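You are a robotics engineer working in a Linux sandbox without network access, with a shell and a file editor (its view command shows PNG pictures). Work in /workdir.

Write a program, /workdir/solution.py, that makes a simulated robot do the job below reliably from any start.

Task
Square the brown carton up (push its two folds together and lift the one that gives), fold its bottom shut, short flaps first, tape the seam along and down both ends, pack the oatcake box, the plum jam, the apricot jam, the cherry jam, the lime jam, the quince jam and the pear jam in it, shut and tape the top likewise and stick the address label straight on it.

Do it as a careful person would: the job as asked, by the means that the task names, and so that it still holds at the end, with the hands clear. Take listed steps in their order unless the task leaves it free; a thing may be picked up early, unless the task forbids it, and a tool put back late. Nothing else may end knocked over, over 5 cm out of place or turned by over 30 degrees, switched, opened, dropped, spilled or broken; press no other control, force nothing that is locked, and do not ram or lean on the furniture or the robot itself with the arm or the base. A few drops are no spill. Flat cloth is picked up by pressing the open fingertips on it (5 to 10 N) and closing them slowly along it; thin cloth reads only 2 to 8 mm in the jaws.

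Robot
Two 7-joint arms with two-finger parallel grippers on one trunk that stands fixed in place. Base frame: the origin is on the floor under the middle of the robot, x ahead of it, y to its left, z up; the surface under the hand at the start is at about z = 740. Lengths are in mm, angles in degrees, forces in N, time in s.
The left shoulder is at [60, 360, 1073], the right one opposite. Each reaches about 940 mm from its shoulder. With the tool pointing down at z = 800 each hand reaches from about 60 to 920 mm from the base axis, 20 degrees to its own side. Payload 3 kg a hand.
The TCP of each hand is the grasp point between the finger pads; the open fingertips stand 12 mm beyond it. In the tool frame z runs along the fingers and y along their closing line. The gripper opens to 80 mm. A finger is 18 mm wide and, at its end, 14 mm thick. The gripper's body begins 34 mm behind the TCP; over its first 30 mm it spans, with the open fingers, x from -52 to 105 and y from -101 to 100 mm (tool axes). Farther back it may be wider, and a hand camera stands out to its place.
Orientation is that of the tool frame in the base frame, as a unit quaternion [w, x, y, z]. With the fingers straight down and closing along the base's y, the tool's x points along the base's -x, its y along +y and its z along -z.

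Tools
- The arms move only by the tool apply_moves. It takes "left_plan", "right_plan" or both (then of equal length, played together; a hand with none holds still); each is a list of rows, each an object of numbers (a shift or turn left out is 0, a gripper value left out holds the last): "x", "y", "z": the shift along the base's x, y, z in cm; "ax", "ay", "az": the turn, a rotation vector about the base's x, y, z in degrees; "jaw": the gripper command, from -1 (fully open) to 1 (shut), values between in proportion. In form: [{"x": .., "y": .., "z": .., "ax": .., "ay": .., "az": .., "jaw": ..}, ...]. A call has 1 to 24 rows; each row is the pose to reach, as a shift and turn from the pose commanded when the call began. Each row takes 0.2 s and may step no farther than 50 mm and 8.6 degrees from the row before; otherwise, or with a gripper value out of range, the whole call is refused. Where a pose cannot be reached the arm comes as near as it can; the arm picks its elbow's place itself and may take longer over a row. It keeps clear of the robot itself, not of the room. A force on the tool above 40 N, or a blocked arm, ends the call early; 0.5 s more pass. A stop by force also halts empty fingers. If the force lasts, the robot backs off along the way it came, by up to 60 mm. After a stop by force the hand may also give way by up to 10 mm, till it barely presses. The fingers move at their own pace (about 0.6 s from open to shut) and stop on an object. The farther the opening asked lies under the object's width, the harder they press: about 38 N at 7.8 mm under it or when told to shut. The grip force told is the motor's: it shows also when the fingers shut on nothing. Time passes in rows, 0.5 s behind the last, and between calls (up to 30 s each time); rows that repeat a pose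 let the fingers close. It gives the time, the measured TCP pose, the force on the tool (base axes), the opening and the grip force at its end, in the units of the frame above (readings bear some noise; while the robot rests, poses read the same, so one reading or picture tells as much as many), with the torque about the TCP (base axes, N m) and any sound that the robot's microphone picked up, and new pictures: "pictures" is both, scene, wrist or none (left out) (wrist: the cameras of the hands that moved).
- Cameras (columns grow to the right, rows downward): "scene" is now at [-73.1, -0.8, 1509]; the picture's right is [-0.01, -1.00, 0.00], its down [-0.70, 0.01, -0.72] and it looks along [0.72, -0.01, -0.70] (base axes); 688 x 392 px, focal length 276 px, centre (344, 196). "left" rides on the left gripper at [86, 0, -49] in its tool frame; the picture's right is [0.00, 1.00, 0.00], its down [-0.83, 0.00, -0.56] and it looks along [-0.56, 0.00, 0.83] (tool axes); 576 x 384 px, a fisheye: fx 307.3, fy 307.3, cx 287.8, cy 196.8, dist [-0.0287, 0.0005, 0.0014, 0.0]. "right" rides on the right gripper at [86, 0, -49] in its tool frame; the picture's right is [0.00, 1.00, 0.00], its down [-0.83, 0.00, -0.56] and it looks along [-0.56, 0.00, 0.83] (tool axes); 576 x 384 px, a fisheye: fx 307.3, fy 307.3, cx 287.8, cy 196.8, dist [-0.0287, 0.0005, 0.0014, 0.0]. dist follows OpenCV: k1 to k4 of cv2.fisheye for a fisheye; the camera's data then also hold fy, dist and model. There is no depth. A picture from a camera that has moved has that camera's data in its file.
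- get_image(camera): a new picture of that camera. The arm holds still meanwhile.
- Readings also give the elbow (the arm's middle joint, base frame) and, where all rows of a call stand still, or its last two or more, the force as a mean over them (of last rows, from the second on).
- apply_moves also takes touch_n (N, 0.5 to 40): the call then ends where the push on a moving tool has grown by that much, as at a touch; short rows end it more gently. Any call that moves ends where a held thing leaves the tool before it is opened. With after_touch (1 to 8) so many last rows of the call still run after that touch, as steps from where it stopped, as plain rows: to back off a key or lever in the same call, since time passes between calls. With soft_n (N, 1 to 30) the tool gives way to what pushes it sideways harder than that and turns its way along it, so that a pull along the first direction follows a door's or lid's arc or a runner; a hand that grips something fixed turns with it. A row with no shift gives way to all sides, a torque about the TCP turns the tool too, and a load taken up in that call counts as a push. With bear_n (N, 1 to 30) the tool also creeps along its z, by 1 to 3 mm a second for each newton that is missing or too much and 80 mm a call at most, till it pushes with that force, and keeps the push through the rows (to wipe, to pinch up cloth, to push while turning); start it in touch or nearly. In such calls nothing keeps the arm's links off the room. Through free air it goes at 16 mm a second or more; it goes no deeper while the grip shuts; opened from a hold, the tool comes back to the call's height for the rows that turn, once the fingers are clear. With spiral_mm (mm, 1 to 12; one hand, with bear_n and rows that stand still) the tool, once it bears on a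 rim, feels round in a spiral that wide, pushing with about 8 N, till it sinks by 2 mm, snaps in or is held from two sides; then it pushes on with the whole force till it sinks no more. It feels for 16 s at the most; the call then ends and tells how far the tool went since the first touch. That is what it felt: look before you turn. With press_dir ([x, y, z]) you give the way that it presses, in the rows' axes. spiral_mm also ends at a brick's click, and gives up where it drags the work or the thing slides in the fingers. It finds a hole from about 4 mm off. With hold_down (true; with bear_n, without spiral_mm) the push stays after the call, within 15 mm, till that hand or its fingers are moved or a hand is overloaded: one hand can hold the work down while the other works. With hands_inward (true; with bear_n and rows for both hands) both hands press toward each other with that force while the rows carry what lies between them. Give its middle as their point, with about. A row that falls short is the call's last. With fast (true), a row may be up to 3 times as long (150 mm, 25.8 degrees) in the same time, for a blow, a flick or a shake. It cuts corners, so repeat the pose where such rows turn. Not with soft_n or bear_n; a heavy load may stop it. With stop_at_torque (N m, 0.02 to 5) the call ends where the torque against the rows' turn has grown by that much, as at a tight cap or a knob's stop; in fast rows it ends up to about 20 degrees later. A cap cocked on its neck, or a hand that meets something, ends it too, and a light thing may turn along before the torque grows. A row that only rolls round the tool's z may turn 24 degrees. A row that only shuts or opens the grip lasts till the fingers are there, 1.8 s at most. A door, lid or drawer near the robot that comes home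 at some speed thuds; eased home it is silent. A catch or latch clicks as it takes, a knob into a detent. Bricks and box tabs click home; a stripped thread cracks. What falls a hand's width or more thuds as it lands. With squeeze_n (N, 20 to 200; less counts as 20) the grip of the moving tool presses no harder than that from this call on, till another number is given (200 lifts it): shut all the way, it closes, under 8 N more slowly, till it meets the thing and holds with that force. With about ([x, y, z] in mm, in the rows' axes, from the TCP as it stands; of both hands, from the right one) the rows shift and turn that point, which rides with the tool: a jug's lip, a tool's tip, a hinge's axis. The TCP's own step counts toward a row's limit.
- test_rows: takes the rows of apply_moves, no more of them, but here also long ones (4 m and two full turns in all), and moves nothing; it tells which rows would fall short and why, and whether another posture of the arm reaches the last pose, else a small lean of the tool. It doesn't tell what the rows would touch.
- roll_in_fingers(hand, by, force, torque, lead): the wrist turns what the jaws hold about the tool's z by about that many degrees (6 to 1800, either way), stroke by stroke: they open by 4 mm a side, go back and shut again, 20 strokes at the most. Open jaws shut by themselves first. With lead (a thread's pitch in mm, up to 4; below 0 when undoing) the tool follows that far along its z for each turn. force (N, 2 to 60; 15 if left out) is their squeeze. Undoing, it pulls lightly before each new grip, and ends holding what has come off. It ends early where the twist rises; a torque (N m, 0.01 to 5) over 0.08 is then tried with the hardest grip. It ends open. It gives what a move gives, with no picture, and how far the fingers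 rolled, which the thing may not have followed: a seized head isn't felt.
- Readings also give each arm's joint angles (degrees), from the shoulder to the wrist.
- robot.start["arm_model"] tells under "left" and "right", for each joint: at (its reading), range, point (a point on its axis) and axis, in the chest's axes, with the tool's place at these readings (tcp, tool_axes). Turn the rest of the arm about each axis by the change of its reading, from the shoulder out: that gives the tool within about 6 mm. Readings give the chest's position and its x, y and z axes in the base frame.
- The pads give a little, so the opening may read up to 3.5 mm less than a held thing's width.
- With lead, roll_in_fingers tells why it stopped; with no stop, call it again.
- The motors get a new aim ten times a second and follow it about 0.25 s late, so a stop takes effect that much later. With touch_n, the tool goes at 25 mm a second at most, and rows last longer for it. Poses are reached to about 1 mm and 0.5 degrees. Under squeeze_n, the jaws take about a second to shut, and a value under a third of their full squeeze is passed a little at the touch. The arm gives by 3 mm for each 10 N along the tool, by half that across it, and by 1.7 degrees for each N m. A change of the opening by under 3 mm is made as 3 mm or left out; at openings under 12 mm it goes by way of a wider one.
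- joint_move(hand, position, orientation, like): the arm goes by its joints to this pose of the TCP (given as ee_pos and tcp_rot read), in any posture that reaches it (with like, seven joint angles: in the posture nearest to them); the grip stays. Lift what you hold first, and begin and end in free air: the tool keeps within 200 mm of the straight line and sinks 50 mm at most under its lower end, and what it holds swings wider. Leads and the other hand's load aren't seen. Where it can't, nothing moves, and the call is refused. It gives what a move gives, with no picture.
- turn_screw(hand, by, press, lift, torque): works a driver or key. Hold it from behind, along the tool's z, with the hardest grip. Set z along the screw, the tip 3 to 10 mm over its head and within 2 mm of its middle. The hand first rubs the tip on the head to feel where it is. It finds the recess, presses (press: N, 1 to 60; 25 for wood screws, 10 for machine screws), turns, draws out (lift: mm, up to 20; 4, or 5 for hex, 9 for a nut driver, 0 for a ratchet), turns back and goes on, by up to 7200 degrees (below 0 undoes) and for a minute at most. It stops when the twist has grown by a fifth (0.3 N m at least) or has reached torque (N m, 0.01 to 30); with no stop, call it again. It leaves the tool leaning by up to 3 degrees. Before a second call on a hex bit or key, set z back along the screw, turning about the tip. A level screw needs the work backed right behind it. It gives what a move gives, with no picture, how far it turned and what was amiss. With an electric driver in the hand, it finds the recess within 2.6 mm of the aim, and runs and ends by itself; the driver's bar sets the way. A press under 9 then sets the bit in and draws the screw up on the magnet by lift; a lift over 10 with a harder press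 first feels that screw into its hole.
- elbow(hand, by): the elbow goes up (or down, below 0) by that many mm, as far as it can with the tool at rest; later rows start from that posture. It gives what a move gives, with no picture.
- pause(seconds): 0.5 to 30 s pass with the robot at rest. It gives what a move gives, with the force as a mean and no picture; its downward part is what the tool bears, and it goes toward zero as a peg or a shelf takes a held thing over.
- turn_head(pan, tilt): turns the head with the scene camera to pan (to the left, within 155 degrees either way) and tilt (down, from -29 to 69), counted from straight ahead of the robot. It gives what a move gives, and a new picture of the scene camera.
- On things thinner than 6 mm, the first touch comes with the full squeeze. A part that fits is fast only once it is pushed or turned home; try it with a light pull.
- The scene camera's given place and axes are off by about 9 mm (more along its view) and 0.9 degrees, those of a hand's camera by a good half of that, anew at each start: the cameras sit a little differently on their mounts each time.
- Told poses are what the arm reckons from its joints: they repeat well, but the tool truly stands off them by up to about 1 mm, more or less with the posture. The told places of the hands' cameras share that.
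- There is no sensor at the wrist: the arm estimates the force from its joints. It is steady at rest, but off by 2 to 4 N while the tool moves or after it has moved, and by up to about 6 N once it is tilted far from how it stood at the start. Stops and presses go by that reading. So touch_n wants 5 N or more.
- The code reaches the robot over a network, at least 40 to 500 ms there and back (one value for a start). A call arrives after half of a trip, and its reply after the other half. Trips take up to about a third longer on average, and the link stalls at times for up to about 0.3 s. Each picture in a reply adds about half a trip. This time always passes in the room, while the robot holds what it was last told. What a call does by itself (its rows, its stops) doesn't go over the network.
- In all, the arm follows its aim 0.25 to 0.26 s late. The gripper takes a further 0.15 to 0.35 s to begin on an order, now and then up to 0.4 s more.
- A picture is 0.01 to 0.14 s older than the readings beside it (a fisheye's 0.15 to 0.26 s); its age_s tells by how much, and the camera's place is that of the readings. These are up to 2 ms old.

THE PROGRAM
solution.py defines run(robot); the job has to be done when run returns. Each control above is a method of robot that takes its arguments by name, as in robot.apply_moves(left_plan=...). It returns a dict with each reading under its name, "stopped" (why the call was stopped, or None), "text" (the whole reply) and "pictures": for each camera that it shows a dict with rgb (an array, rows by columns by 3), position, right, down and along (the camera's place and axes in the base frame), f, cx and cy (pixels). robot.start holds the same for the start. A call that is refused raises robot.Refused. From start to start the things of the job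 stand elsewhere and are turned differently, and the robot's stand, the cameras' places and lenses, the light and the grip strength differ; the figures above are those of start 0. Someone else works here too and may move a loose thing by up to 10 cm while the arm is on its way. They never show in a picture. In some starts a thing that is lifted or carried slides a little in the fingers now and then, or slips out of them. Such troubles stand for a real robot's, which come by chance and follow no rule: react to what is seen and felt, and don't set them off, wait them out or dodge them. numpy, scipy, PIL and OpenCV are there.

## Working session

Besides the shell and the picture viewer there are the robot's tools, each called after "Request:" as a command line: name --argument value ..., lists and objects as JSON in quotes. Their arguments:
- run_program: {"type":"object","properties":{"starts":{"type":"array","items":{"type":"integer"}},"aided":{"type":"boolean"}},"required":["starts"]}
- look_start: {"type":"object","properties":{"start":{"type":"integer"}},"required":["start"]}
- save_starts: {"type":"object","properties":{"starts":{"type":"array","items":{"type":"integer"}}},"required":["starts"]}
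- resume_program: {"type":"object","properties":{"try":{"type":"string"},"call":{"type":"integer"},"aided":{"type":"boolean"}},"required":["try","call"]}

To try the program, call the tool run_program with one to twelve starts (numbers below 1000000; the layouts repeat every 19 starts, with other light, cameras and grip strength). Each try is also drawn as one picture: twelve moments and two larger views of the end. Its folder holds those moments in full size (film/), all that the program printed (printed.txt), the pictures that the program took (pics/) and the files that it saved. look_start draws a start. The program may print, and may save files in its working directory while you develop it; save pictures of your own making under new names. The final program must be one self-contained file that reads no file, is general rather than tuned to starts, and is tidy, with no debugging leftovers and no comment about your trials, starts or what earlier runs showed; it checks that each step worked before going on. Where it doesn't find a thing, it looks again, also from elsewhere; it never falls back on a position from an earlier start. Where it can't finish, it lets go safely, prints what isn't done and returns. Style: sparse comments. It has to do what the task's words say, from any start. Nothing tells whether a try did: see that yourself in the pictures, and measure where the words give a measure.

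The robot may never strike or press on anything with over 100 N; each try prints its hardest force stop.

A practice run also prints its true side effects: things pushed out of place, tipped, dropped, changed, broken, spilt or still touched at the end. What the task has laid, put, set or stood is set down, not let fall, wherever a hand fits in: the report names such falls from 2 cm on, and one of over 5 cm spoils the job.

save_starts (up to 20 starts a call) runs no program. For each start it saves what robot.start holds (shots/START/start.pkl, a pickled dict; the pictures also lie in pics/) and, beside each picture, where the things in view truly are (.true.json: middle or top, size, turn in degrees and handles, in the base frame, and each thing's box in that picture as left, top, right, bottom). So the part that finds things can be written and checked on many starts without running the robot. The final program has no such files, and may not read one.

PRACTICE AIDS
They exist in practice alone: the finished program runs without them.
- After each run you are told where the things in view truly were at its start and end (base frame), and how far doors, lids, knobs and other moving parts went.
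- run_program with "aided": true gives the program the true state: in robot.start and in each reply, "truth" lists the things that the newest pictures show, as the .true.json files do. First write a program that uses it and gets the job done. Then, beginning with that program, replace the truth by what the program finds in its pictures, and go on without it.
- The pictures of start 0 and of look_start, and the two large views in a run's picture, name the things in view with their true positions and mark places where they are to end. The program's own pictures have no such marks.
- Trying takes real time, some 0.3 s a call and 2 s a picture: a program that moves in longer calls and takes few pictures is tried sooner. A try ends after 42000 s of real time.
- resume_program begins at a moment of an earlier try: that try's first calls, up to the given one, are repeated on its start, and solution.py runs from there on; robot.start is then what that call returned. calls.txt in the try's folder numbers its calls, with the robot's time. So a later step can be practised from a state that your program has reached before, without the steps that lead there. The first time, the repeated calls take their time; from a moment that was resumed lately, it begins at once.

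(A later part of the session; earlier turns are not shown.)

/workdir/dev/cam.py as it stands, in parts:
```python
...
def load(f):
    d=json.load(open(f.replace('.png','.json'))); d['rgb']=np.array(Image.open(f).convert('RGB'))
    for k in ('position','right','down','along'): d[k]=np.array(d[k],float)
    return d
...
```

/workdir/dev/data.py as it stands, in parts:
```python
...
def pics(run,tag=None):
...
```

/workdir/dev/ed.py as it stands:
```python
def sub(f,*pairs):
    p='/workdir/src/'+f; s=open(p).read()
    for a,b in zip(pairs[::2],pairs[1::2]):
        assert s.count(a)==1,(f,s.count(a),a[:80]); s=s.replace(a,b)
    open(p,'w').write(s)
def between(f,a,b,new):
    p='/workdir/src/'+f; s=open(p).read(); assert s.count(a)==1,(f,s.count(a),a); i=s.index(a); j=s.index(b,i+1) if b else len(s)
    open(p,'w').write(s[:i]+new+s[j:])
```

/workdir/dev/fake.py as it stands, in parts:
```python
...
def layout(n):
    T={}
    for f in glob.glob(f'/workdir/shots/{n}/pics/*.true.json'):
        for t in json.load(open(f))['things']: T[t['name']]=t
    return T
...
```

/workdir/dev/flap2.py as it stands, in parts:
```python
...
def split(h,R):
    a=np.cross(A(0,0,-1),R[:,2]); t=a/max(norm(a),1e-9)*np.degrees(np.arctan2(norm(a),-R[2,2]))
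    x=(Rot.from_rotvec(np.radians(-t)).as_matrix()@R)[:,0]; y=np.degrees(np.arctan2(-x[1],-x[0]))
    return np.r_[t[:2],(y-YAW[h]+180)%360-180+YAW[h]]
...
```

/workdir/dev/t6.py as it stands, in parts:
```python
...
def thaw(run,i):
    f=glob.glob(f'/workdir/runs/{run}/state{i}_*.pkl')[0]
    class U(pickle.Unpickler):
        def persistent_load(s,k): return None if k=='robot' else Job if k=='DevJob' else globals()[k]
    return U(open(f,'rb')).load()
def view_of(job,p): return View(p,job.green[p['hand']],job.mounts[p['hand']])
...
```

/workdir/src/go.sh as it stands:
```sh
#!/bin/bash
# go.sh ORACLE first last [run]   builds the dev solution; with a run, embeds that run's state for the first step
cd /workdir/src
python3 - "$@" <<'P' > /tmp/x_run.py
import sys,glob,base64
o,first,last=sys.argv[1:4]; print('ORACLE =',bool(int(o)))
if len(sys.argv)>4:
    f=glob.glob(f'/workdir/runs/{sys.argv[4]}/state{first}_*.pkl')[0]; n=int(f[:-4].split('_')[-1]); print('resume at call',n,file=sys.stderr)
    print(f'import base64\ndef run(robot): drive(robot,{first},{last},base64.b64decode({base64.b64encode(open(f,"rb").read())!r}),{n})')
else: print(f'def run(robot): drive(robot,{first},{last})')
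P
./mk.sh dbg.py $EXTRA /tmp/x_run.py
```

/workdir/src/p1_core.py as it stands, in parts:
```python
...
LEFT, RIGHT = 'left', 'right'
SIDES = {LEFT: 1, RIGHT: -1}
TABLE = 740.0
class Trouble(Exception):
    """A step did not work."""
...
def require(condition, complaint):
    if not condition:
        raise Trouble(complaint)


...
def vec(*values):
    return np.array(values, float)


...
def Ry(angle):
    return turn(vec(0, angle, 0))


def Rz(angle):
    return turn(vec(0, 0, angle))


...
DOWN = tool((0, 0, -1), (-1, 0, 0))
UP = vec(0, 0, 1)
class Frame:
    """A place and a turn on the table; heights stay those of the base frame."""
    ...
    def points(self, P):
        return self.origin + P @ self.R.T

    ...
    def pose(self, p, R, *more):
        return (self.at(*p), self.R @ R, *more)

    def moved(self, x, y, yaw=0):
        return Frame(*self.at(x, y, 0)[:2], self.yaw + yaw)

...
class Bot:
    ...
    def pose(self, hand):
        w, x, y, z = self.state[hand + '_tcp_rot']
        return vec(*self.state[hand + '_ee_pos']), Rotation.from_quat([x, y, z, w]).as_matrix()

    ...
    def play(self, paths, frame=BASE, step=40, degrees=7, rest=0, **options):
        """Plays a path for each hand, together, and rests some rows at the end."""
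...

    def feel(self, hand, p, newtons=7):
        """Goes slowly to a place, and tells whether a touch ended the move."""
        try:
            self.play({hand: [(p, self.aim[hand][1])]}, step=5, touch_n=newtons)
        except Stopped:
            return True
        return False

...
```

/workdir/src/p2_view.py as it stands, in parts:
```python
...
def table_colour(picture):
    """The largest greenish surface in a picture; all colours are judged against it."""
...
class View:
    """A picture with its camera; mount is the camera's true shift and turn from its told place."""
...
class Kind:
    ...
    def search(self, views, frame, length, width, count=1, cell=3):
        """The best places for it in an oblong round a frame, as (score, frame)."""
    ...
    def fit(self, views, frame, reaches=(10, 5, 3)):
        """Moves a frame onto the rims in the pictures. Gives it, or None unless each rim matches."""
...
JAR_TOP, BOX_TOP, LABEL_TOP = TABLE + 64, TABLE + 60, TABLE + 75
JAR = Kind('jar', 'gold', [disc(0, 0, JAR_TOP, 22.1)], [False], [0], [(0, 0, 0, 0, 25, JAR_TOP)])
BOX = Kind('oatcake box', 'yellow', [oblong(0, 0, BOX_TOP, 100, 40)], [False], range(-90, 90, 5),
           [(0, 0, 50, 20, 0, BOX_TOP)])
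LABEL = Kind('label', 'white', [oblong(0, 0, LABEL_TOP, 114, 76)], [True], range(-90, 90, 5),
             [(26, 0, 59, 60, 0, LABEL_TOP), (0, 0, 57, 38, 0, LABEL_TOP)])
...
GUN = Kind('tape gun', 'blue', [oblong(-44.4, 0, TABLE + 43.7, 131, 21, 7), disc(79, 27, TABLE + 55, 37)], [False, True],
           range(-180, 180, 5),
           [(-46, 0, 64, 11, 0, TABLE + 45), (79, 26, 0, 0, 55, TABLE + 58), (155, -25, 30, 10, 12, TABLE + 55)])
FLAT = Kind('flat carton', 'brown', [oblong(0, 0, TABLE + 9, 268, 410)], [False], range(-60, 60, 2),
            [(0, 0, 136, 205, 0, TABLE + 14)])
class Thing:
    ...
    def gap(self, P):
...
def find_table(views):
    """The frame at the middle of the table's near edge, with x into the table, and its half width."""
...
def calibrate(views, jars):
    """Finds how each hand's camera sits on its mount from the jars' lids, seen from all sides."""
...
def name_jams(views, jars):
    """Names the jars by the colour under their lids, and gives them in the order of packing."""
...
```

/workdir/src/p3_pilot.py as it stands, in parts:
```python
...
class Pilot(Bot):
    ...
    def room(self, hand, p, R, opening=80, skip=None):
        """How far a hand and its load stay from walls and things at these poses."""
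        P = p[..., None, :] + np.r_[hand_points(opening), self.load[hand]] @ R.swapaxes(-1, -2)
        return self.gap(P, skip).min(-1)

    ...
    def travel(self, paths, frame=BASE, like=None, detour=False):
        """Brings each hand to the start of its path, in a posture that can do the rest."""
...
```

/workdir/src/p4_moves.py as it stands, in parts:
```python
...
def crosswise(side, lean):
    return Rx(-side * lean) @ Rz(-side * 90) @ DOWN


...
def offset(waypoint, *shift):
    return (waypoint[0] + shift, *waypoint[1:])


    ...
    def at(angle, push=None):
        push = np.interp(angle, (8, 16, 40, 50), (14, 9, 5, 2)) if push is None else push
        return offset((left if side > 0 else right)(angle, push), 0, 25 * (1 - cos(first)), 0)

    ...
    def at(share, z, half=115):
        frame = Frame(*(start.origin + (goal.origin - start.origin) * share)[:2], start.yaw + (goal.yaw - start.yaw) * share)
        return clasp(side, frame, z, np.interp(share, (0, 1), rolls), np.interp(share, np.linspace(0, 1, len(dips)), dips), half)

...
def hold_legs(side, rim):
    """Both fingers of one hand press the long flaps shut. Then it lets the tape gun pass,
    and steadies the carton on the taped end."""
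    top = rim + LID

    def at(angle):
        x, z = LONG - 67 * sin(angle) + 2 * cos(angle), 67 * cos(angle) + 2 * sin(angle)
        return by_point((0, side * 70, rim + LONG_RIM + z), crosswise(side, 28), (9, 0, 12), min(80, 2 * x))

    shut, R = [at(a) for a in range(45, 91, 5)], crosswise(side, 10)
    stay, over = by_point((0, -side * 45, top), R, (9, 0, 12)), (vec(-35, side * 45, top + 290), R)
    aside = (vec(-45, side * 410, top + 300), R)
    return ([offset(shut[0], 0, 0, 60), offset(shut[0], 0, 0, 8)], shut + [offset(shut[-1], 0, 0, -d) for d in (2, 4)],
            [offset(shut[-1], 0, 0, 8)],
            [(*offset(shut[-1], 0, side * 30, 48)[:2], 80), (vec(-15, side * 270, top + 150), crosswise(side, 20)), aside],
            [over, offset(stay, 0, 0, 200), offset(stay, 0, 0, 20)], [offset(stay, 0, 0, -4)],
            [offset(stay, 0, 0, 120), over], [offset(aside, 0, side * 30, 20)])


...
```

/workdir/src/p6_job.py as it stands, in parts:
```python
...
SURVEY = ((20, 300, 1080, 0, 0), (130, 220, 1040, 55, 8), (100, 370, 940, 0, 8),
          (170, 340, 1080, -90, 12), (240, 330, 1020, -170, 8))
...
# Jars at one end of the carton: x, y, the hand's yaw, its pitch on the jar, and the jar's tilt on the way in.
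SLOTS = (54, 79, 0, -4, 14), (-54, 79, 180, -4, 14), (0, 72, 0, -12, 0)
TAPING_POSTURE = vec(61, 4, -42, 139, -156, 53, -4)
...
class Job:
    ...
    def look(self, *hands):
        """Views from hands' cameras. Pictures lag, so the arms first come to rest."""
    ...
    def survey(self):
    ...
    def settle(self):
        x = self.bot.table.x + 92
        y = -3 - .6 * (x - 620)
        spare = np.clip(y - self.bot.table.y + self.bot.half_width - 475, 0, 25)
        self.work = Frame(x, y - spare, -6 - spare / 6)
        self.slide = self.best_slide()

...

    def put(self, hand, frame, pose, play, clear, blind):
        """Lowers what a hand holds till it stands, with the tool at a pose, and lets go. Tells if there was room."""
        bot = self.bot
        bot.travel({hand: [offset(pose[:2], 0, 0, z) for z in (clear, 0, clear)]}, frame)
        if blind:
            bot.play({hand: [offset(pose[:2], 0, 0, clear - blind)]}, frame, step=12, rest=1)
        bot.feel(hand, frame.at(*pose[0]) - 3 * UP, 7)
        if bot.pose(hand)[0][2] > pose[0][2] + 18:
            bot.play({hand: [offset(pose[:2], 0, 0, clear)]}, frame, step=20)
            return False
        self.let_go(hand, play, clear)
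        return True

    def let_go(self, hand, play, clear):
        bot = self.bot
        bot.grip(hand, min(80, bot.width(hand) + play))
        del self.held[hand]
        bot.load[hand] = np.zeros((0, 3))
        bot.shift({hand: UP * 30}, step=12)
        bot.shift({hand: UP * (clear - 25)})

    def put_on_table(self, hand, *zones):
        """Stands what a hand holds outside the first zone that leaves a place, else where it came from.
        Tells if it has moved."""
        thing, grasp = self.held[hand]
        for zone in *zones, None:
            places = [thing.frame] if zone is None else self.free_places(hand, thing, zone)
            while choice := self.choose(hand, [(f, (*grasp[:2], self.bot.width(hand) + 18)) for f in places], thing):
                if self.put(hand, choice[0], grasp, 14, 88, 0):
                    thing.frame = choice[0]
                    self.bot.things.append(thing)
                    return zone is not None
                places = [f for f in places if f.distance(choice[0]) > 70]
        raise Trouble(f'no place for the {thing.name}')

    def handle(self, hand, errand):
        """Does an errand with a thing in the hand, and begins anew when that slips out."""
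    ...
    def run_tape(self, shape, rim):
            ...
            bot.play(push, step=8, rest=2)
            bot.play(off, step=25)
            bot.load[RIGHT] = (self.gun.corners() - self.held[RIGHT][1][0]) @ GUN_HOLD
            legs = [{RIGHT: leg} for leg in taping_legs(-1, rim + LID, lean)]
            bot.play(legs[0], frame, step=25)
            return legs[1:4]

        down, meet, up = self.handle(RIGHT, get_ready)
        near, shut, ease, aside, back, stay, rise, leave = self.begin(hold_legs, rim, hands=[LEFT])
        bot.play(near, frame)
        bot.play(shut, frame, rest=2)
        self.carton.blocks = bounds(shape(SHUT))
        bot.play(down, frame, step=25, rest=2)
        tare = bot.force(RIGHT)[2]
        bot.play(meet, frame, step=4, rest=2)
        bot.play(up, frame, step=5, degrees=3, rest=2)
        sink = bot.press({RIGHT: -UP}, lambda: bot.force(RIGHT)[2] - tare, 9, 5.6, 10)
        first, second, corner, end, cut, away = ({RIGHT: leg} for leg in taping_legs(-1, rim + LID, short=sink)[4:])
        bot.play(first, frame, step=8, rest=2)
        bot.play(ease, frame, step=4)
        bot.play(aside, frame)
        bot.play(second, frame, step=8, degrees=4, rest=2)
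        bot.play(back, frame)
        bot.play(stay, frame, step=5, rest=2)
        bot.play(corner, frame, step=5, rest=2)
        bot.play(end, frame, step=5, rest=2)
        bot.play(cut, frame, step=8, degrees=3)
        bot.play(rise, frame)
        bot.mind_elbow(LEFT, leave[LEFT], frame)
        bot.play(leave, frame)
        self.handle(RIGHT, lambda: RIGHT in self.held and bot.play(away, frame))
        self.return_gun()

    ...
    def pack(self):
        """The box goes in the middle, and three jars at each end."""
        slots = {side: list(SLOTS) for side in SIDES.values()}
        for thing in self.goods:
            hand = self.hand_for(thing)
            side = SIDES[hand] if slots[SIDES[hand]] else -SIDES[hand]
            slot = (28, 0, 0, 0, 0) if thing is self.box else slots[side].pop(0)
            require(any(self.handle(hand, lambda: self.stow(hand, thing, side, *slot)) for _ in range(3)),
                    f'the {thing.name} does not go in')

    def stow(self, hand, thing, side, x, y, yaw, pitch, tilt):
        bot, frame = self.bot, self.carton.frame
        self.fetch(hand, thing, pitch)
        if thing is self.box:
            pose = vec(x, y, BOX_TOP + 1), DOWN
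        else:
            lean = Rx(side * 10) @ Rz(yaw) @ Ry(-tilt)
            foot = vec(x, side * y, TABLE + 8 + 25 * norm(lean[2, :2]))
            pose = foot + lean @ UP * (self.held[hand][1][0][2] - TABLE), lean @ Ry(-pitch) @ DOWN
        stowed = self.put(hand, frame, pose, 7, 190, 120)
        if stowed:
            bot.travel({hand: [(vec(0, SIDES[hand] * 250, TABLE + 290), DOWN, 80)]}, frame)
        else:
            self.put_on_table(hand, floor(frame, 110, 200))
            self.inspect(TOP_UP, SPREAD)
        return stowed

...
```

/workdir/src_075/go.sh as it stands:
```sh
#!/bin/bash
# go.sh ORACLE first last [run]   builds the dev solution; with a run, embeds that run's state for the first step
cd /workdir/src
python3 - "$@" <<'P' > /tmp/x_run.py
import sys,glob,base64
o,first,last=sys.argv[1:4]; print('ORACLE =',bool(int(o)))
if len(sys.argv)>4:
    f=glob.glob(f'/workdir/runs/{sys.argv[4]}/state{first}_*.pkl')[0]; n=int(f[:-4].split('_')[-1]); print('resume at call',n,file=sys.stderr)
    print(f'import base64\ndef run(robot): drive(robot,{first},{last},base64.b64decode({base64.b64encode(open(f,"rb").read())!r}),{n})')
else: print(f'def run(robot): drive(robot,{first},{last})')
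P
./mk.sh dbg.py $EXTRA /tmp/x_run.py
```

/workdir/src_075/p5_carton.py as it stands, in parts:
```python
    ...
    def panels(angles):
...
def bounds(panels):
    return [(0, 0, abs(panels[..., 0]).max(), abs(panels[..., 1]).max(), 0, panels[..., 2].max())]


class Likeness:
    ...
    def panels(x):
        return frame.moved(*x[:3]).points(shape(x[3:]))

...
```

```bash
cd /workdir/dev; cat > e.py <<'E'
from ed import *
sub('p1_core.py',
'''    def feel(self, hand, p, newtons=7):
        """Goes slowly to a place, and tells whether a touch ended the move."""
        try:
            self.play({hand: [(p, self.aim[hand][1])]}, step=5, touch_n=newtons)''',
'''    def feel(self, hand, places, newtons=7):
        """Goes slowly to one or more places, and tells whether a touch ended the move."""
        try:
            self.play({hand: [(p, self.aim[hand][1]) for p in np.atleast_2d(places)]}, step=5, touch_n=newtons)''')
sub('p4_moves.py',
"range(45, 91, 5)], crosswise(side, 10)","range(45, 91, 5)], crosswise(side, 2)",
"[over, offset(stay, 0, 0, 200), offset(stay, 0, 0, 20)], [offset(stay, 0, 0, -4)],","[over, offset(stay, 0, 0, 200)], [offset(stay, 0, 0, 20)], [offset(stay, 0, 0, -4)],")
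sub('p6_job.py',
"SLOTS = (54, 79, 0, -4, 14), (-54, 79, 180, -4, 14), (0, 72, 0, -12, 0)","SLOTS = (56, 79, 0, -6, 16), (-56, 79, 180, -6, 16), (0, 72, 0, -12, 0)",
"aside, back, stay, rise, leave =","aside, back, lower, stay, rise, leave =",
"        bot.play(back, frame)\n","        bot.play(back, frame)\n        bot.play(lower, frame)\n",
"""            slot = (28, 0, 0, 0, 0) if thing is self.box else slots[side].pop(0)
            require(any(self.handle(hand, lambda: self.stow(hand, thing, side, *slot)) for _ in range(3)),
""","""            x, *slot = (28, 0, 0, 0, 0) if thing is self.box else slots[side].pop(0)
            require(any(self.handle(hand, lambda: self.stow(hand, thing, side, x + dx, *slot)) for dx in (0, -4, 4)),
""",
"""            pose = vec(x, y, BOX_TOP + 1), DOWN
""","""            pose, way = (vec(x, y, BOX_TOP + 1), DOWN), [-3 * UP]
""",
"""        stowed = self.put(hand, frame, pose, 7, 190, 120)
""","""            # A tilted jar is not pressed down, or its foot slides. The middle one goes in where there is most room.
            way = [UP] if tilt else [(0, -18 * side, 14), (0, 0, 14), -3 * UP]
        stowed = self.put(hand, frame, pose, way, 7, 190, 120)
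""",
"self.put(hand, choice[0], grasp, 14, 88, 0)","self.put(hand, choice[0], grasp, [-3 * UP], 14, 88, 0)")
between('p6_job.py',"    def put(self, hand","        self.let_go(hand, play, clear)\n        return True",
'''    def put(self, hand, frame, pose, way, play, clear, blind):
        """Lowers what a hand holds by some offsets from a pose till it stands, and lets go. Tells if there was room."""
        bot = self.bot
        over = offset(pose[:2], *way[0][:2], clear)
        bot.travel({hand: [over, pose[:2], over]}, frame)
        if blind:
            bot.play({hand: [offset(over, 0, 0, -blind)]}, frame, step=12, rest=1)
        bot.feel(hand, frame.points(pose[0] + way), 7)
        if bot.pose(hand)[0][2] > pose[0][2] + 18:
            bot.play({hand: [over]}, frame, step=20)
            return False
''')
E
python3 e.py; cd ..; grep -l "left the tool" runs/*/log.jsonl | head -20; cat runs/0[5-8]*/log.jsonl | python3 -c "
import sys,json,re,collections
c=collections.Counter()
for l in sys.stdin:
    r=json.loads(l); n=r.get('note','')
    for p in n.split(' / '):
        c[re.sub(r'[-\d.]+','#',p)[:110]]+=1
for k,v in c.most_common(60): print(v,k)
"
```

```text
runs/075_start8/log.jsonl
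runs/081_start12/log.jsonl
runs/081_start16/log.jsonl
10636 
152 stopped in row # (right hand): the force on the tool changed by as much as was asked; the commanded pose now l
136 stopped in row # (left hand): the force on the tool changed by as much as was asked; the commanded pose now li
112 heard: rip, rip
105 hardest press of base, trunk or arm so far: # N
81 heard: rip
42 taken
33 heard: rip, rip, rip
33 heard: snap
15 the left forearm leant on something, up to # N
11 heard: snap, rip, rip
8 heard: rip, rip, snap, rip
5 stopped in row # (left hand): the arm was blocked (forearm on something outside); the commanded pose is now th
4 stopped in row # (left hand): the arm was blocked; the commanded pose is now the measured one
4 stopped in row # (right hand): the force on the tool passed its limit at # N (the readings are from after the 
4 the right forearm leant on something, up to # N
3 the right wrist leant on something, up to # N
3 stopped in row # (right hand): the arm was blocked; the commanded pose is now the measured one
3 heard: rip, snap
3 heard: rip, snap, rip
3 stopped in row # (right hand): the held thing left the tool; the commanded pose is now the measured one
2 stopped in row # (left hand): the force on the tool passed its limit at # N (the readings are from after the s
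2 heard: snap, rip
2 stopped in row # (right hand): the arm was blocked (forearm on something outside); the commanded pose is now t
1 heard: thud
1 heard: rip, rip, rip, rip
1 right hand out of reach, approached as far as the arm can: row # (row #: the arm would meet the other arm; sho
1 stopped (left hand): the arm was blocked (forearm on something outside); the commanded pose is now the measure
1 stopped in row # (left hand): the held thing left the tool; the commanded pose is now the measured one
```

```bash
cd /workdir; python3 dev/lg.py 075_start8 'left the tool|thud' | cut -c1-200; python3 dev/lg.py '081' 'left the tool|thud|leant|blocked|limit|REFIND|REFUSED|hardest' | cut -c1-200
```

```text
430 put:1270>feel:273>play:237 row 9 (right hand): the held thing left the tool
445 pick:1258>shift:263>play:237 row 6 (right hand): the held thing left the tool
== 081_start12
70 pick:1278>shift:263>play:237 row 6 (right hand): the held thing left the tool
== 081_start16
40 pick:1278>shift:263>play:237 row 4 (left hand): the held thing left the tool
74 REFIND cherry jam False moved 0.0 err [-1.  -0.1  0. ]
229 REFIND cherry jam False moved 0.0 err [-1.  -0.1  0. ]
229 REFIND apricot jam False moved 0.0 err [-0.8 -0.6  0. ]
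== 081_start17
23 REFIND plum jam False moved 0.0 err [25.5 61.   0. ]
27 REFIND plum jam True moved 66.3 err [-0.4 -0.1  0. ]
160 REFIND tape gun True moved 0.4 err [ 2.6  1.  -0.4]
== 081_start18
28 REFUSED joint_move it found no way there; nothing moved
28 REFUSED joint_move it found no way there; nothing moved
28 REFUSED joint_move it found no way there; nothing moved
28 REFUSED joint_move it found no way there; nothing moved
28 REFUSED joint_move it found no way there; nothing moved
59 REFIND apricot jam False moved 0.0 err [-0.  -0.4  0. ]
229 REFIND apricot jam False moved 0.0 err [-0.  -0.4  0. ]
513 REFIND label False moved 0.0 err [-365.8  132.6  -84. ]
== 081_start6
401 REFIND tape gun True moved 8.5 err [ 2.  -0.5 -0.3]
493 REFIND label False moved 0.0 err [-360.4  120.9  -80. ]
== 081_start9
65 REFIND cherry jam False moved 0.0 err [0. 0. 0.]
207 REFIND cherry jam False moved 0.0 err [0. 0. 0.]
437 tape:1591>run_tape:1631>play:237 the left forearm leant on something, up to 53 N / row 1 (left hand): the arm was blocked (forearm on something outside)
437 FAIL <lambda>:1742>tape:1591>run_tape:1631>play:237>send:252>check_stop:259 Stopped('stopped in row 1 (left hand): the arm was blocked (forearm on something outside)')
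```

```bash
cd /workdir; python3 dev/lg.py 081_start12 66 82 | cut -c1-170;  python3 dev/lg.py 081_start16 36 52 | cut -c1-170; python3 dev/lg.py 081_start18 26 32 | cut -c1-170
```

```text
66 get_i errand:1394>pick:1263>look:1159  
66 refind pear jam True moved 1.9 err [-1.6 -2.   0. ]
67 apply errand:1394>pick:1271>play:237 l[613 467 894]F[0 0 0]w63 r[687 -286 831]F[2 0 2]w80 
68 apply pick:1272>feel:273>play:237 l[613 467 894]F[0 0 0]w63 r[687 -286 801]F[2 -1 0]w80 
69 apply pick:1272>grip:267>play:237 l[613 467 894]F[0 0 0]w63 r[687 -286 801]F[2 0 0]w50 
70 apply pick:1278>shift:263>play:237 l[613 467 894]F[0 0 0]w63 r[687 -286 875]F[2 0 -1]w26 row 6 (right hand): the held thing left the tool
71 apply handle:1328>grip:267>play:237 l[613 467 894]F[0 0 0]w63 r[687 -286 875]F[0 0 -1]w80 
72 apply look_for:1213>travel:746>play:237 l[613 467 894]F[0 0 0]w63 r[637 -286 960]F[2 -1 -1]w80 
73 pause handle:1331>look_for:1214>look:1158 l[613 467 894]F[0 0 0]w63 r[637 -286 960]F[2 -1 -1]w80 
74 get_i handle:1331>look_for:1214>look:1159  
74 refind pear jam True moved 3.2 err [-0.4 -0.2  0. ]
75 apply pick:1261>travel:746>play:237 l[613 467 894]F[0 0 0]w63 r[689 -283 846]F[1 1 -1]w80 
76 pause errand:1394>pick:1263>look:1158 l[613 467 894]F[0 0 0]w63 r[689 -283 846]F[1 1 -1]w80 
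77 get_i errand:1394>pick:1263>look:1159  
77 refind pear jam True moved 0.2 err [-0.6 -0.   0. ]
78 apply errand:1394>pick:1271>play:237 l[613 467 894]F[0 0 0]w63 r[689 -283 831]F[1 -1 0]w80 
79 apply pick:1272>feel:273>play:237 l[613 467 894]F[0 0 0]w63 r[689 -283 801]F[3 -1 0]w80 
80 apply pick:1272>grip:267>play:237 l[613 467 894]F[0 0 0]w63 r[689 -283 801]F[2 -1 0]w48 
81 apply pick:1278>shift:263>play:237 l[613 467 894]F[0 0 0]w63 r[689 -284 889]F[1 0 -2]w48 
82 apply put:1287>travel:746>play:237 l[613 466 894]F[0 0 0]w63 r[551 -502 889]F[2 -1 -1]w48 
36 get_i errand:1394>pick:1263>look:1159  
36 refind cherry jam True moved 1.9 err [-2.2  0.8  0. ]
37 apply errand:1394>pick:1271>play:237 l[912 161 827]F[-1 -2 1]w80 r[760 -350 1020]F[-2 0 1]w80 
38 apply pick:1272>feel:273>play:237 l[912 161 799]F[-1 -3 1]w80 r[760 -350 1020]F[-2 0 1]w80 
39 apply pick:1272>grip:267>play:237 l[912 162 798]F[-1 -3 0]w48 r[760 -350 1020]F[-2 -1 1]w80 
40 apply pick:1278>shift:263>play:237 l[912 161 851]F[1 0 0]w33 r[760 -350 1020]F[-2 0 1]w80 row 4 (left hand): the held thing left the tool
41 apply handle:1328>grip:267>play:237 l[912 161 851]F[1 0 0]w80 r[760 -350 1020]F[-2 0 1]w80 
42 apply look_for:1213>travel:746>play:237 l[760 161 960]F[-1 -1 -1]w80 r[760 -350 1020]F[0 0 0]w80 
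43 pause handle:1331>look_for:1214>look:1158 l[760 161 960]F[-1 -1 -2]w80 r[760 -350 1020]F[0 0 0]w80 
44 get_i handle:1331>look_for:1214>look:1159  
44 refind cherry jam True moved 1.3 err [-2.1  0.5  0. ]
45 apply pick:1261>travel:746>play:237 l[911 162 843]F[1 -2 0]w80 r[760 -350 1020]F[-1 0 1]w80 
46 apply pick:1262>glide:750>play:237 l[911 162 893]F[-2 -1 0]w80 r[760 -350 1020]F[-1 0 0]w80 
47 pause errand:1394>pick:1263>look:1158 l[911 161 893]F[-1 -1 0]w80 r[760 -350 1020]F[-1 0 0]w80 
48 get_i errand:1394>pick:1263>look:1159  
48 refind cherry jam True moved 0.4 err [-2.4  0.3  0. ]
49 apply errand:1394>pick:1271>play:237 l[911 162 828]F[0 -1 -1]w80 r[760 -350 1020]F[-1 0 0]w80 
50 apply pick:1272>feel:273>play:237 l[911 161 798]F[-1 -3 1]w80 r[760 -350 1020]F[-1 0 0]w80 
51 apply pick:1272>grip:267>play:237 l[911 162 798]F[-1 -3 0]w50 r[760 -350 1020]F[-1 0 0]w80 
52 apply pick:1278>shift:263>play:237 l[912 161 886]F[0 -1 -2]w50 r[760 -350 1020]F[0 1 -1]w80 
26 apply pick:1272>grip:267>play:237 l[770 305 1020]F[-1 0 2]w80 r[603 -284 801]F[1 0 0]w49 
27 apply pick:1278>shift:263>play:237 l[770 304 1020]F[0 0 1]w80 r[602 -284 888]F[1 1 -3]w49 
28 apply travel:737>change_posture:754>play:237 l[770 305 1020]F[0 0 1]w80 r[602 -284 889]F[1 1 -2]w49 
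28 REFUSED joint_move it found no way there; nothing moved
28 REFUSED joint_move it found no way there; nothing moved
28 REFUSED joint_move it found no way there; nothing moved
28 REFUSED joint_move it found no way there; nothing moved
28 REFUSED joint_move it found no way there; nothing moved
29 apply travel:739>travel:746>play:237 l[770 305 1020]F[0 1 1]w80 r[558 -287 979]F[1 1 -2]w49 
30 apply travel:739>travel:746>play:237 l[770 305 1020]F[0 1 1]w80 r[520 -290 1060]F[2 1 -1]w49 
31 apply travel:741>change_posture:754>play:237 l[770 305 1020]F[0 1 1]w80 r[520 -290 1060]F[2 1 -1]w49 
32 joint travel:741>change_posture:757>reposture:291 l[770 305 1020]F[-1 0 2]w80 r[572 -507 890]F[3 2 -2]w49 
```

```bash
cd /workdir/dev; cat t14.py; OMP_NUM_THREADS=1 python3 t14.py 11 8 2>&1 | tail -20 | cut -c1-250
```

```text
from fake import *
n=int(sys.argv[1]); r=FakeRobot(n); job=FakeJob(r); r.job=job; job.n=n; ims=[]
op=job.put_on_table
def put(hand,*frames):
    t=job.held[hand][0]; a=t.frame
    try: return op(hand,*frames)
    finally: print(t.name,round(a.x),round(a.y),'->',round(t.frame.x),round(t.frame.y))
job.put_on_table=put
try:
    for i,(name,step) in enumerate(job.steps()):
        step()
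        if i<2: ims.append(plot(job,job.squaring_zone())); print(job.slide)
        if i==int(sys.argv[2]): break
except Trouble as e: print(name,e)
ims.append(plot(job,np.r_[job.gun_zone(),job.tumbling_zone(job.work,TURN_OVER)])); save(np.hstack(ims))
(-35, -90, np.float64(2.862405226111747))
oatcake box 666 417 -> 612 435
cherry jam 787 362 -> 732 459
lime jam 650 -210 -> 612 -404
quince jam 644 -322 -> 792 -212
pear jam 732 -204 -> 744 -392
(-35, -90, np.float64(2.862405226111747))
pear jam 744 -392 -> 708 -332
tape gun 885 -337 -> 885 -337
pear jam 708 -332 -> 708 -332
pear jam 708 -332 -> 708 -332
pear jam 708 -332 -> 708 -332
pear jam 708 -332 -> 708 -332
packing the quince jam is out of reach
```

View /workdir/v/a.png

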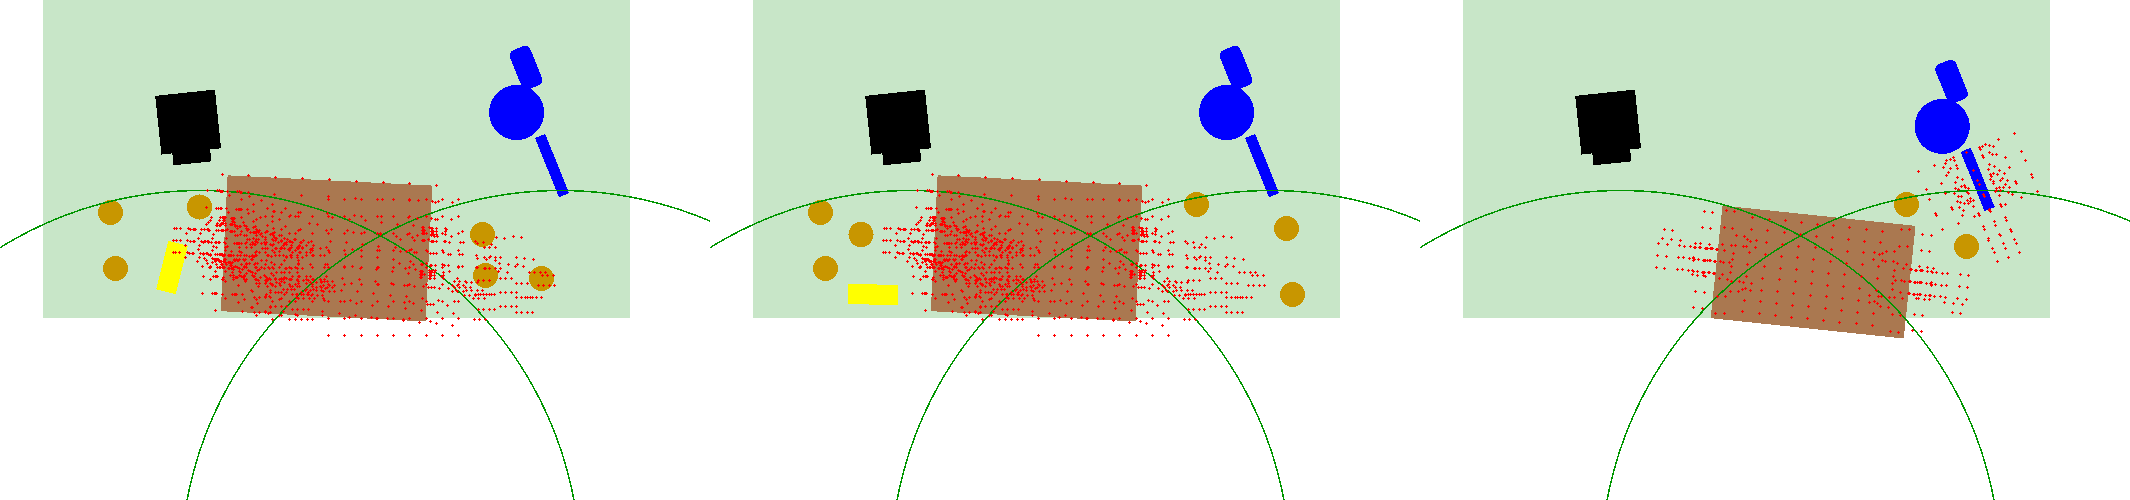

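```bash
cd /workdir/dev; cat > e.py <<'E'
from ed import *
sub('p5_carton.py',
"""    return [(0, 0, abs(panels[..., 0]).max(), abs(panels[..., 1]).max(), 0, panels[..., 2].max())]
""","""    return [(0, 0, *abs(part[..., :2]).max((0, 1)), 0, part[..., 2].max()) for part in np.array_split(panels, 2)]
""")
E
python3 e.py; cat lib.py | head -20; OMP_NUM_THREADS=1 python3 fake.py 11 8 | cut -c1-250; python3 sheet.py 2 1 '/workdir/shots/5/pics/*scene.png' '/workdir/shots/5/pics/*left.png' '/workdir/shots/5/pics/*right.png' '/workdir/shots/24/pics/*scene.png' 2>&1 | tail -1; ls /workdir/shots; cat lay.py
```

```text
import glob
for _f in sorted(glob.glob('/workdir/src/p[0-9]_*.py')): exec(compile(open(_f).read(),_f,'exec'))
from data import *
import pickle,time,os
np.set_printoptions(precision=1,suppress=True,linewidth=220)
def save(im,f='/workdir/v/a.png'): Image.fromarray(np.uint8(im)).save(f)
def trueframes(T):
    o={}
    for n,t in T.items():
        if n.endswith(' jam') or n=='oatcake box': o[n]=Frame(*t['centre'][:2],t['yaw'])
        elif n=='address label': o[n]=Frame(*t['centre'][:2],t['yaw']+90)
        elif n=='blue tape gun': o[n]=Frame(*t['handles'][0][:2],t['yaw']).moved(50,0)
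        elif n=='brown carton': o[n]=Frame(*t['centre'][:2],t['yaw']+90).moved(0,-85)
    return o
def err(f,t,period=360): return 'None' if f is None else str(vec(*t.local(f.origin)[:2],wrap(f.yaw-t.yaw,period)))
11: t=1167 calls=434 jm=11 moved=9 links -0 wall right pack:565>stow:579>put:187>travel:143
8: t=1153 calls=418 jm=19 moved=7 CHOOSE oatcake box room-11 stretch664 left plan 28 from [ 656.9  222.4 1033.8] q [ -5.5  13.6  16.  107.5  11.9  59.9 -96.1] entry [715. 450. 842.] room 26 n=61 best 95 [ -36.4   42.1   32.2  100.   -29.5   46.6 -176
    CHOOSE oatcake box room-11 stretch664 left plan 28 from [ 656.9  222.4 1033.8] q [ -5.5  13.6  16.  107.5  11.9  59.9 -96.1] entry [715. 450. 842.] room 26 n=113 best 142 [ -3.4  36.6  -4.9 101.3   4.3  42.3 -16.5] ((142, 'apricot jam4'), 2, 0) o
0
1
10
1005
11
12
13
14
15
16
17
18
19
2
20013
24
3
30
4
43
5
6
7
8
9
import json,glob,pickle,numpy as np
def truth(k):
    T={}
    for f in glob.glob(f'/workdir/shots/{k}/pics/*.true.json'):
        d=json.load(open(f))
        for v in d.values():
            if isinstance(v,list):
                for t in v:
                    if isinstance(t,dict): T[t['name']]=t
    return T
if __name__=='__main__':
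  for k in range(19):
    T=truth(k); S=pickle.load(open(f'/workdir/shots/{k}/start.pkl','rb'))
    def f(n,z=False):
        t=T.get(n)
        if not t: return '-'
        c=t.get('centre') or t.get('top'); return '%d,%d'%(c[0],c[1])+('/%d'%t['yaw'] if 'yaw' in t and z else '')
    print(k,'in',f('brown carton inside',1),'lw',f('brown carton left wall'),'|',*[f(n+' jam') for n in ('plum','apricot','cherry','lime','quince','pear')],'oat',f('oatcake box',1),'lab',f('address label',1),'gun',f('blue tape gun',1),'post',f('carton leaflet',1),'gh',f('gherkin jar'),'z',T['plum jam']['foot_top_z'] if 'plum jam' in T else '')
  print(set(n for k in range(19) for n in truth(k)))
  for k in (0,1,5,9):
    S=pickle.load(open(f'/workdir/shots/{k}/start.pkl','rb')); print([S[x] for x in ('left_ee_pos','right_ee_pos','left_tcp_rot','chest position','head pan, tilt')],{c:{a:p[a] for a in ('f','cx','cy')} for c,p in S['pictures'].items()}, S['pictures']['left'].keys())
```

View /workdir/v/a.png

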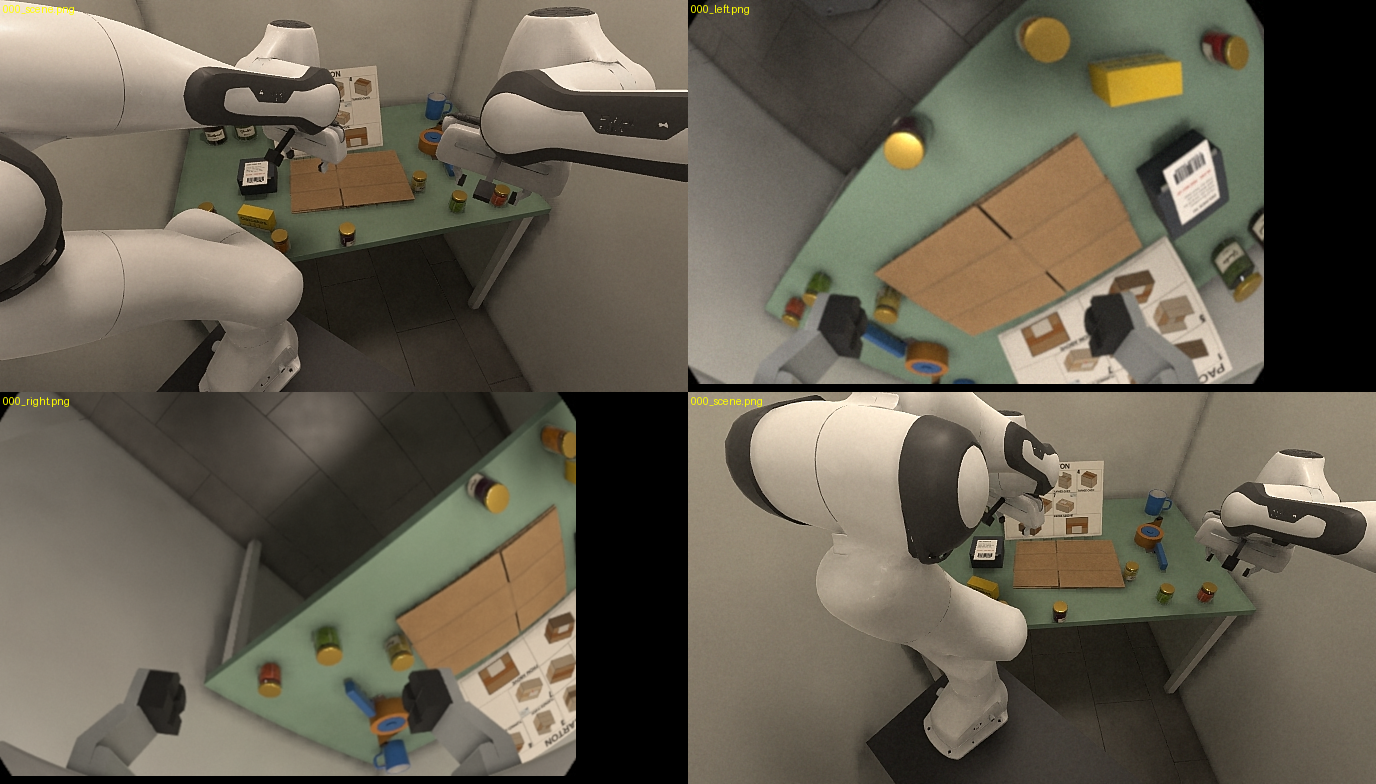

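```bash
cd /workdir/dev; python3 - <<'E'
from fake import *
for n in (5,24,43,1005%19 and 1005,20013):
    T=layout(n); S=pickle.load(open(f'/workdir/shots/{n}/start.pkl','rb'))
    t,hw=find_table([View(p,table_colour(p),np.zeros(6)) for p in S['pictures'].values()])
    print(n,n%19,'table',round(t.x),round(t.y),round(t.yaw,1),hw,S['left_ee_pos'],S['right_ee_pos'],S['head pan, tilt'])
    print('  ',{k[:14]:([round(x) for x in (v.get('centre') or v.get('top'))[:2]],v.get('yaw')) for k,v in T.items() if 'flap' not in k})
for n in range(19):
    S=pickle.load(open(f'/workdir/shots/{n}/start.pkl','rb')); t,hw=find_table([View(p,table_colour(p),np.zeros(6)) for p in S['pictures'].values()]); print(n,round(t.x),round(t.y),round(t.yaw,1),end=' | ')
E
```

```text
5 5 table 435 266 46.0 598.8699419492546 [355.7, 437.7, 1050.4] [405.8, 65.0, 1106.7] [32.6, 45.0]
   {'oatcake box': ([323, 628], 107.0), 'brown carton i': ([558, 540], -50.0), 'plum jam': ([411, 362], -14.0), 'apricot jam': ([291, 507], 135.0), 'cherry jam': ([255, 766], 53.0), 'lime jam': ([709, 136], 39.0), 'quince jam': ([807, 29], 22.0), 'pear jam': ([735, 278], -35.0), 'address label': ([444, 736], -50.0), 'brown carton l': ([570, 595], None), 'label feeder': ([464, 753], -50.0)}
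24 5 table 440 260 46.5 582.3963693390706 [399.7, 539.9, 1036.6] [663.9, 25.6, 1005.7] [40.2, 47.1]
   {'oatcake box': ([323, 628], 107.0), 'brown carton i': ([558, 540], -50.0), 'plum jam': ([411, 362], -14.0), 'apricot jam': ([291, 507], 135.0), 'cherry jam': ([255, 766], 53.0), 'lime jam': ([709, 136], 39.0), 'quince jam': ([807, 29], 22.0), 'pear jam': ([735, 278], -35.0), 'address label': ([444, 736], -50.0), 'brown carton l': ([570, 595], None), 'label feeder': ([464, 753], -50.0)}
43 5 table 432 272 47.3 595.7560300832886 [312.0, 458.0, 1094.0] [512.3, 26.9, 1015.6] [31.6, 44.7]
   {'oatcake box': ([323, 628], 107.0), 'brown carton i': ([558, 540], -50.0), 'plum jam': ([411, 362], -14.0), 'apricot jam': ([291, 507], 135.0), 'cherry jam': ([255, 766], 53.0), 'lime jam': ([709, 136], 39.0), 'quince jam': ([807, 29], 22.0), 'pear jam': ([735, 278], -35.0), 'address label': ([444, 736], -50.0)}
1005 17 table 516 42 -0.4 606.3303982594226 [543.9, 384.2, 1019.0] [480.3, -70.2, 1029.8] [0.2, 41.7]
   {'brown carton': ([673, 122], -85.0), 'oatcake box': ([713, 482], 71.0), 'brown carton i': ([629, 118], -85.0), 'plum jam': ([614, 305], -117.0), 'apricot jam': ([632, 418], -79.0), 'cherry jam': ([704, 311], 168.0), 'lime jam': ([598, -223], 133.0), 'quince jam': ([613, -435], -84.0), 'pear jam': ([715, -196], -101.0), 'address label': ([908, 235], -86.0), 'brown carton b': ([688, -47], None), 'brown carton l': ([670, 157], None)}
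20013 6 table 525 -3 0.0 597.5 [579.0, 358.9, 1062.4] [503.8, -112.9, 1052.9] [-5.0, 44.3]
   {'brown carton': ([720, 70], -90.0), 'oatcake box': ([779, 420], -142.0), 'brown carton i': ([675, 70], -90.0), 'plum jam': ([603, 416], 20.0), 'apricot jam': ([761, 245], -80.0), 'cherry jam': ([673, 249], -169.0), 'lime jam': ([611, -329], 79.0), 'quince jam': ([556, -448], 168.0), 'pear jam': ([690, -287], -75.0), 'address label': ([845, 295], -90.0), 'brown carton b': ([720, -100], None), 'label feeder': ([871, 295], -90.0), 'brown carton l': ([720, 105], None)}
0 527 -13 -0.4 | 1 525 10 -0.0 | 2 510 -18 0.0 | 3 523 0 -0.8 | 4 521 17 -0.4 | 5 435 266 46.0 | 6 515 -7 -0.0 | 7 492 -7 -0.3 | 8 521 86 -0.9 | 9 522 -7 -0.3 | 10 525 20 0.0 | 11 565 88 0.0 | 12 525 -10 -0.0 | 13 490 75 0.0 | 14 495 32 -1.5 | 15 565 33 -0.5 | 16 520 -20 -0.0 | 17 520 50 -0.0 | 18 530 -25 0.0 | 
```

```bash
cd /workdir/dev; cat t6.py | head -40; cat > t37.py <<'E'
from t6 import *
import sys
for run in sorted(sum([glob.glob(f'/workdir/runs/{a}*') for a in sys.argv[1:]],[])):
    run=run.split('/')[-1]
    try: job=thaw(run,1)
    except Exception: continue
    V=[view_of(job,p) for p in pics(run)[:10]]; area=job.bot.table.moved(300,0),760,1240; o=[]
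    for k in (BOX,LABEL,GUN,FLAT):
        (s,f),(s2,f2)=k.search(V,*area,count=2); o.append('%s %.2f %s'%(k.name[:4],s,'ok' if k.fit(V,f) else 'NOFIT'))
    print(run,*o,np.round([s for s,f in JAR.search(V,job.bot.table.moved(230,0),500,1200,count=9)],2).tolist())
E
python3 t37.py 075 081
```

```text
from lib import *
import io
def thaw(run,i):
    f=glob.glob(f'/workdir/runs/{run}/state{i}_*.pkl')[0]
    class U(pickle.Unpickler):
        def persistent_load(s,k): return None if k=='robot' else Job if k=='DevJob' else globals()[k]
    return U(open(f,'rb')).load()
def view_of(job,p): return View(p,job.green[p['hand']],job.mounts[p['hand']])
def draw(v,P,col=(255,0,0),im=None):
    im=v.rgb.copy()*1.6 if im is None else im
    for u in v.project(P): cv2.circle(im,tuple(np.int32(u*16)),12,col,-1,shift=4)
    return np.clip(im,0,255)
if __name__=='__main__':
  ims=[]
  for run,ns in (('068_start0',(129,)),('068_start3',(140,147))):
    job=thaw(run,1)
    TT={}
    for p in pics(run):
        TT.update(p['truth'])
        if p['rec']['n'] in ns:
            v=view_of(job,p); T=trueframes(TT); g=T['blue tape gun']; ims.append(draw(v,g.points(GUN.P)))
  save(np.hstack(ims))
075_start1 oatc 0.92 ok labe 0.90 ok tape 0.89 ok flat 0.98 ok [1.0, 1.0, 0.98, 0.98, 0.94, 0.94, 0.41, 0.38, 0.27]
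075_start10 oatc 0.93 ok labe 0.91 ok tape 0.90 ok flat 0.98 ok [1.0, 1.0, 1.0, 0.99, 0.95, 0.93, 0.45, 0.4, 0.29]
075_start14 oatc 0.88 ok labe 0.93 ok tape 0.89 ok flat 0.94 ok [1.0, 1.0, 0.98, 0.96, 0.94, 0.92, 0.65, 0.39, 0.38]
075_start15 oatc 0.92 ok labe 0.93 ok tape 0.88 ok flat 0.91 ok [1.0, 1.0, 0.99, 0.97, 0.97, 0.94, 0.56, 0.31, 0.31]
075_start2 oatc 0.85 ok labe 0.89 ok tape 0.92 ok flat 0.94 ok [1.0, 0.99, 0.99, 0.92, 0.91, 0.9, 0.56, 0.36, 0.32]
075_start4 oatc 0.92 ok labe 0.82 ok tape 0.88 ok flat 0.91 ok [1.0, 0.99, 0.99, 0.97, 0.97, 0.85, 0.44, 0.41, 0.41]
075_start7 oatc 0.85 ok labe 0.95 ok tape 0.88 ok flat 0.93 ok [1.0, 1.0, 0.99, 0.99, 0.92, 0.88, 0.66, 0.44, 0.37]
075_start8 oatc 0.88 ok labe 0.83 ok tape 0.90 ok flat 0.99 ok [1.0, 0.99, 0.99, 0.98, 0.97, 0.92, 0.53, 0.36, 0.32]
081_start12 oatc 0.86 ok labe 0.88 ok tape 0.91 ok flat 0.97 ok [1.0, 0.99, 0.98, 0.96, 0.94, 0.94, 0.5, 0.43, 0.3]
081_start16 oatc 0.90 ok labe 0.88 ok tape 0.91 ok flat 0.97 ok [1.0, 1.0, 0.99, 0.98, 0.97, 0.95, 0.53, 0.39, 0.3]
081_start17 oatc 0.88 ok labe 0.95 ok tape 0.89 ok flat 0.93 ok [1.0, 0.99, 0.99, 0.95, 0.93, 0.92, 0.39, 0.29, 0.27]
081_start18 oatc 0.90 ok labe 0.88 ok tape 0.88 ok flat 0.98 ok [0.99, 0.99, 0.99, 0.96, 0.95, 0.93, 0.36, 0.34, 0.33]
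081_start6 oatc 0.98 ok labe 0.92 ok tape 0.90 ok flat 0.98 ok [1.0, 1.0, 1.0, 0.96, 0.93, 0.84, 0.56, 0.34, 0.32]
081_start9 oatc 0.86 ok labe 0.89 ok tape 0.90 ok flat 0.98 ok [1.0, 1.0, 1.0, 0.97, 0.96, 0.92, 0.51, 0.39, 0.3]
```

```bash
cd /workdir/dev; cat > e.py <<'E'
from ed import *
between('p6_job.py',"    def survey(self):","    def settle(self):",
'''    def survey(self):
        bot = self.bot
        bot.table, bot.half_width = find_table([View(p, table_colour(p), np.zeros(6)) for p in self.robot.start['pictures'].values()])
        views = {h: [] for h in SIDES}
        for shift in (0, 0, 0, 0, 0), (20, -70, 50, 25, 0), (-20, 40, 30, -25, 0):
            for x, y, z, yaw, pitch in np.add(SURVEY, shift):
                bot.travel({h: [(vec(x, s * y, z), Rz(s * yaw) @ Ry(pitch) @ DOWN, 80)] for h, s in SIDES.items()}, bot.table)
                for h, view in zip(SIDES, self.look(*SIDES)):
                    views[h].append(view)
            if self.take_stock(views):
                return self.settle()
        raise Trouble('not all things are in sight')

    def take_stock(self, views):
        """Finds the things of the job in both hands' views. Tells whether all are there."""
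        bot, every = self.bot, views[LEFT] + views[RIGHT]
        area = bot.table.moved(300, 0), 760, 1240
        self.box, self.label, self.gun, self.carton = (Thing(k, k.search(every, *area)[0][1]) for k in (BOX, LABEL, GUN, FLAT))
        bot.things = [self.box, self.label, self.gun, self.carton]

        def lids():
            found = JAR.search(every, bot.table.moved(230, 0), 500, 1200, count=12)
            return [Frame(f.x, f.y, 0) for score, f in found if score > .4 and bot.gap(f.at(0, 0, TABLE)) > 12]

        self.mounts = calibrate(views, lids()[:6])
        bot.table, bot.half_width = find_table(every)
        jars = [Thing(JAR, f) for f in (JAR.fit(every, f) for f in lids()) if f][:6]
        frames = [thing.kind.fit(every, thing.frame) for thing in bot.things]
        if len(jars) < 6 or None in frames:
            return False
        for thing, frame in zip(bot.things, frames):
            thing.frame = frame
        self.goods = [self.box] + name_jams(every, jars)
        bot.things += jars
        return True

''')
E
python3 e.py; cd ../src; ./go.sh 0 0 99; cd ../dev; (OMP_NUM_THREADS=1 python3 fake.py > /tmp/fake.out 2>&1 &)
```

```text
(no output)
```

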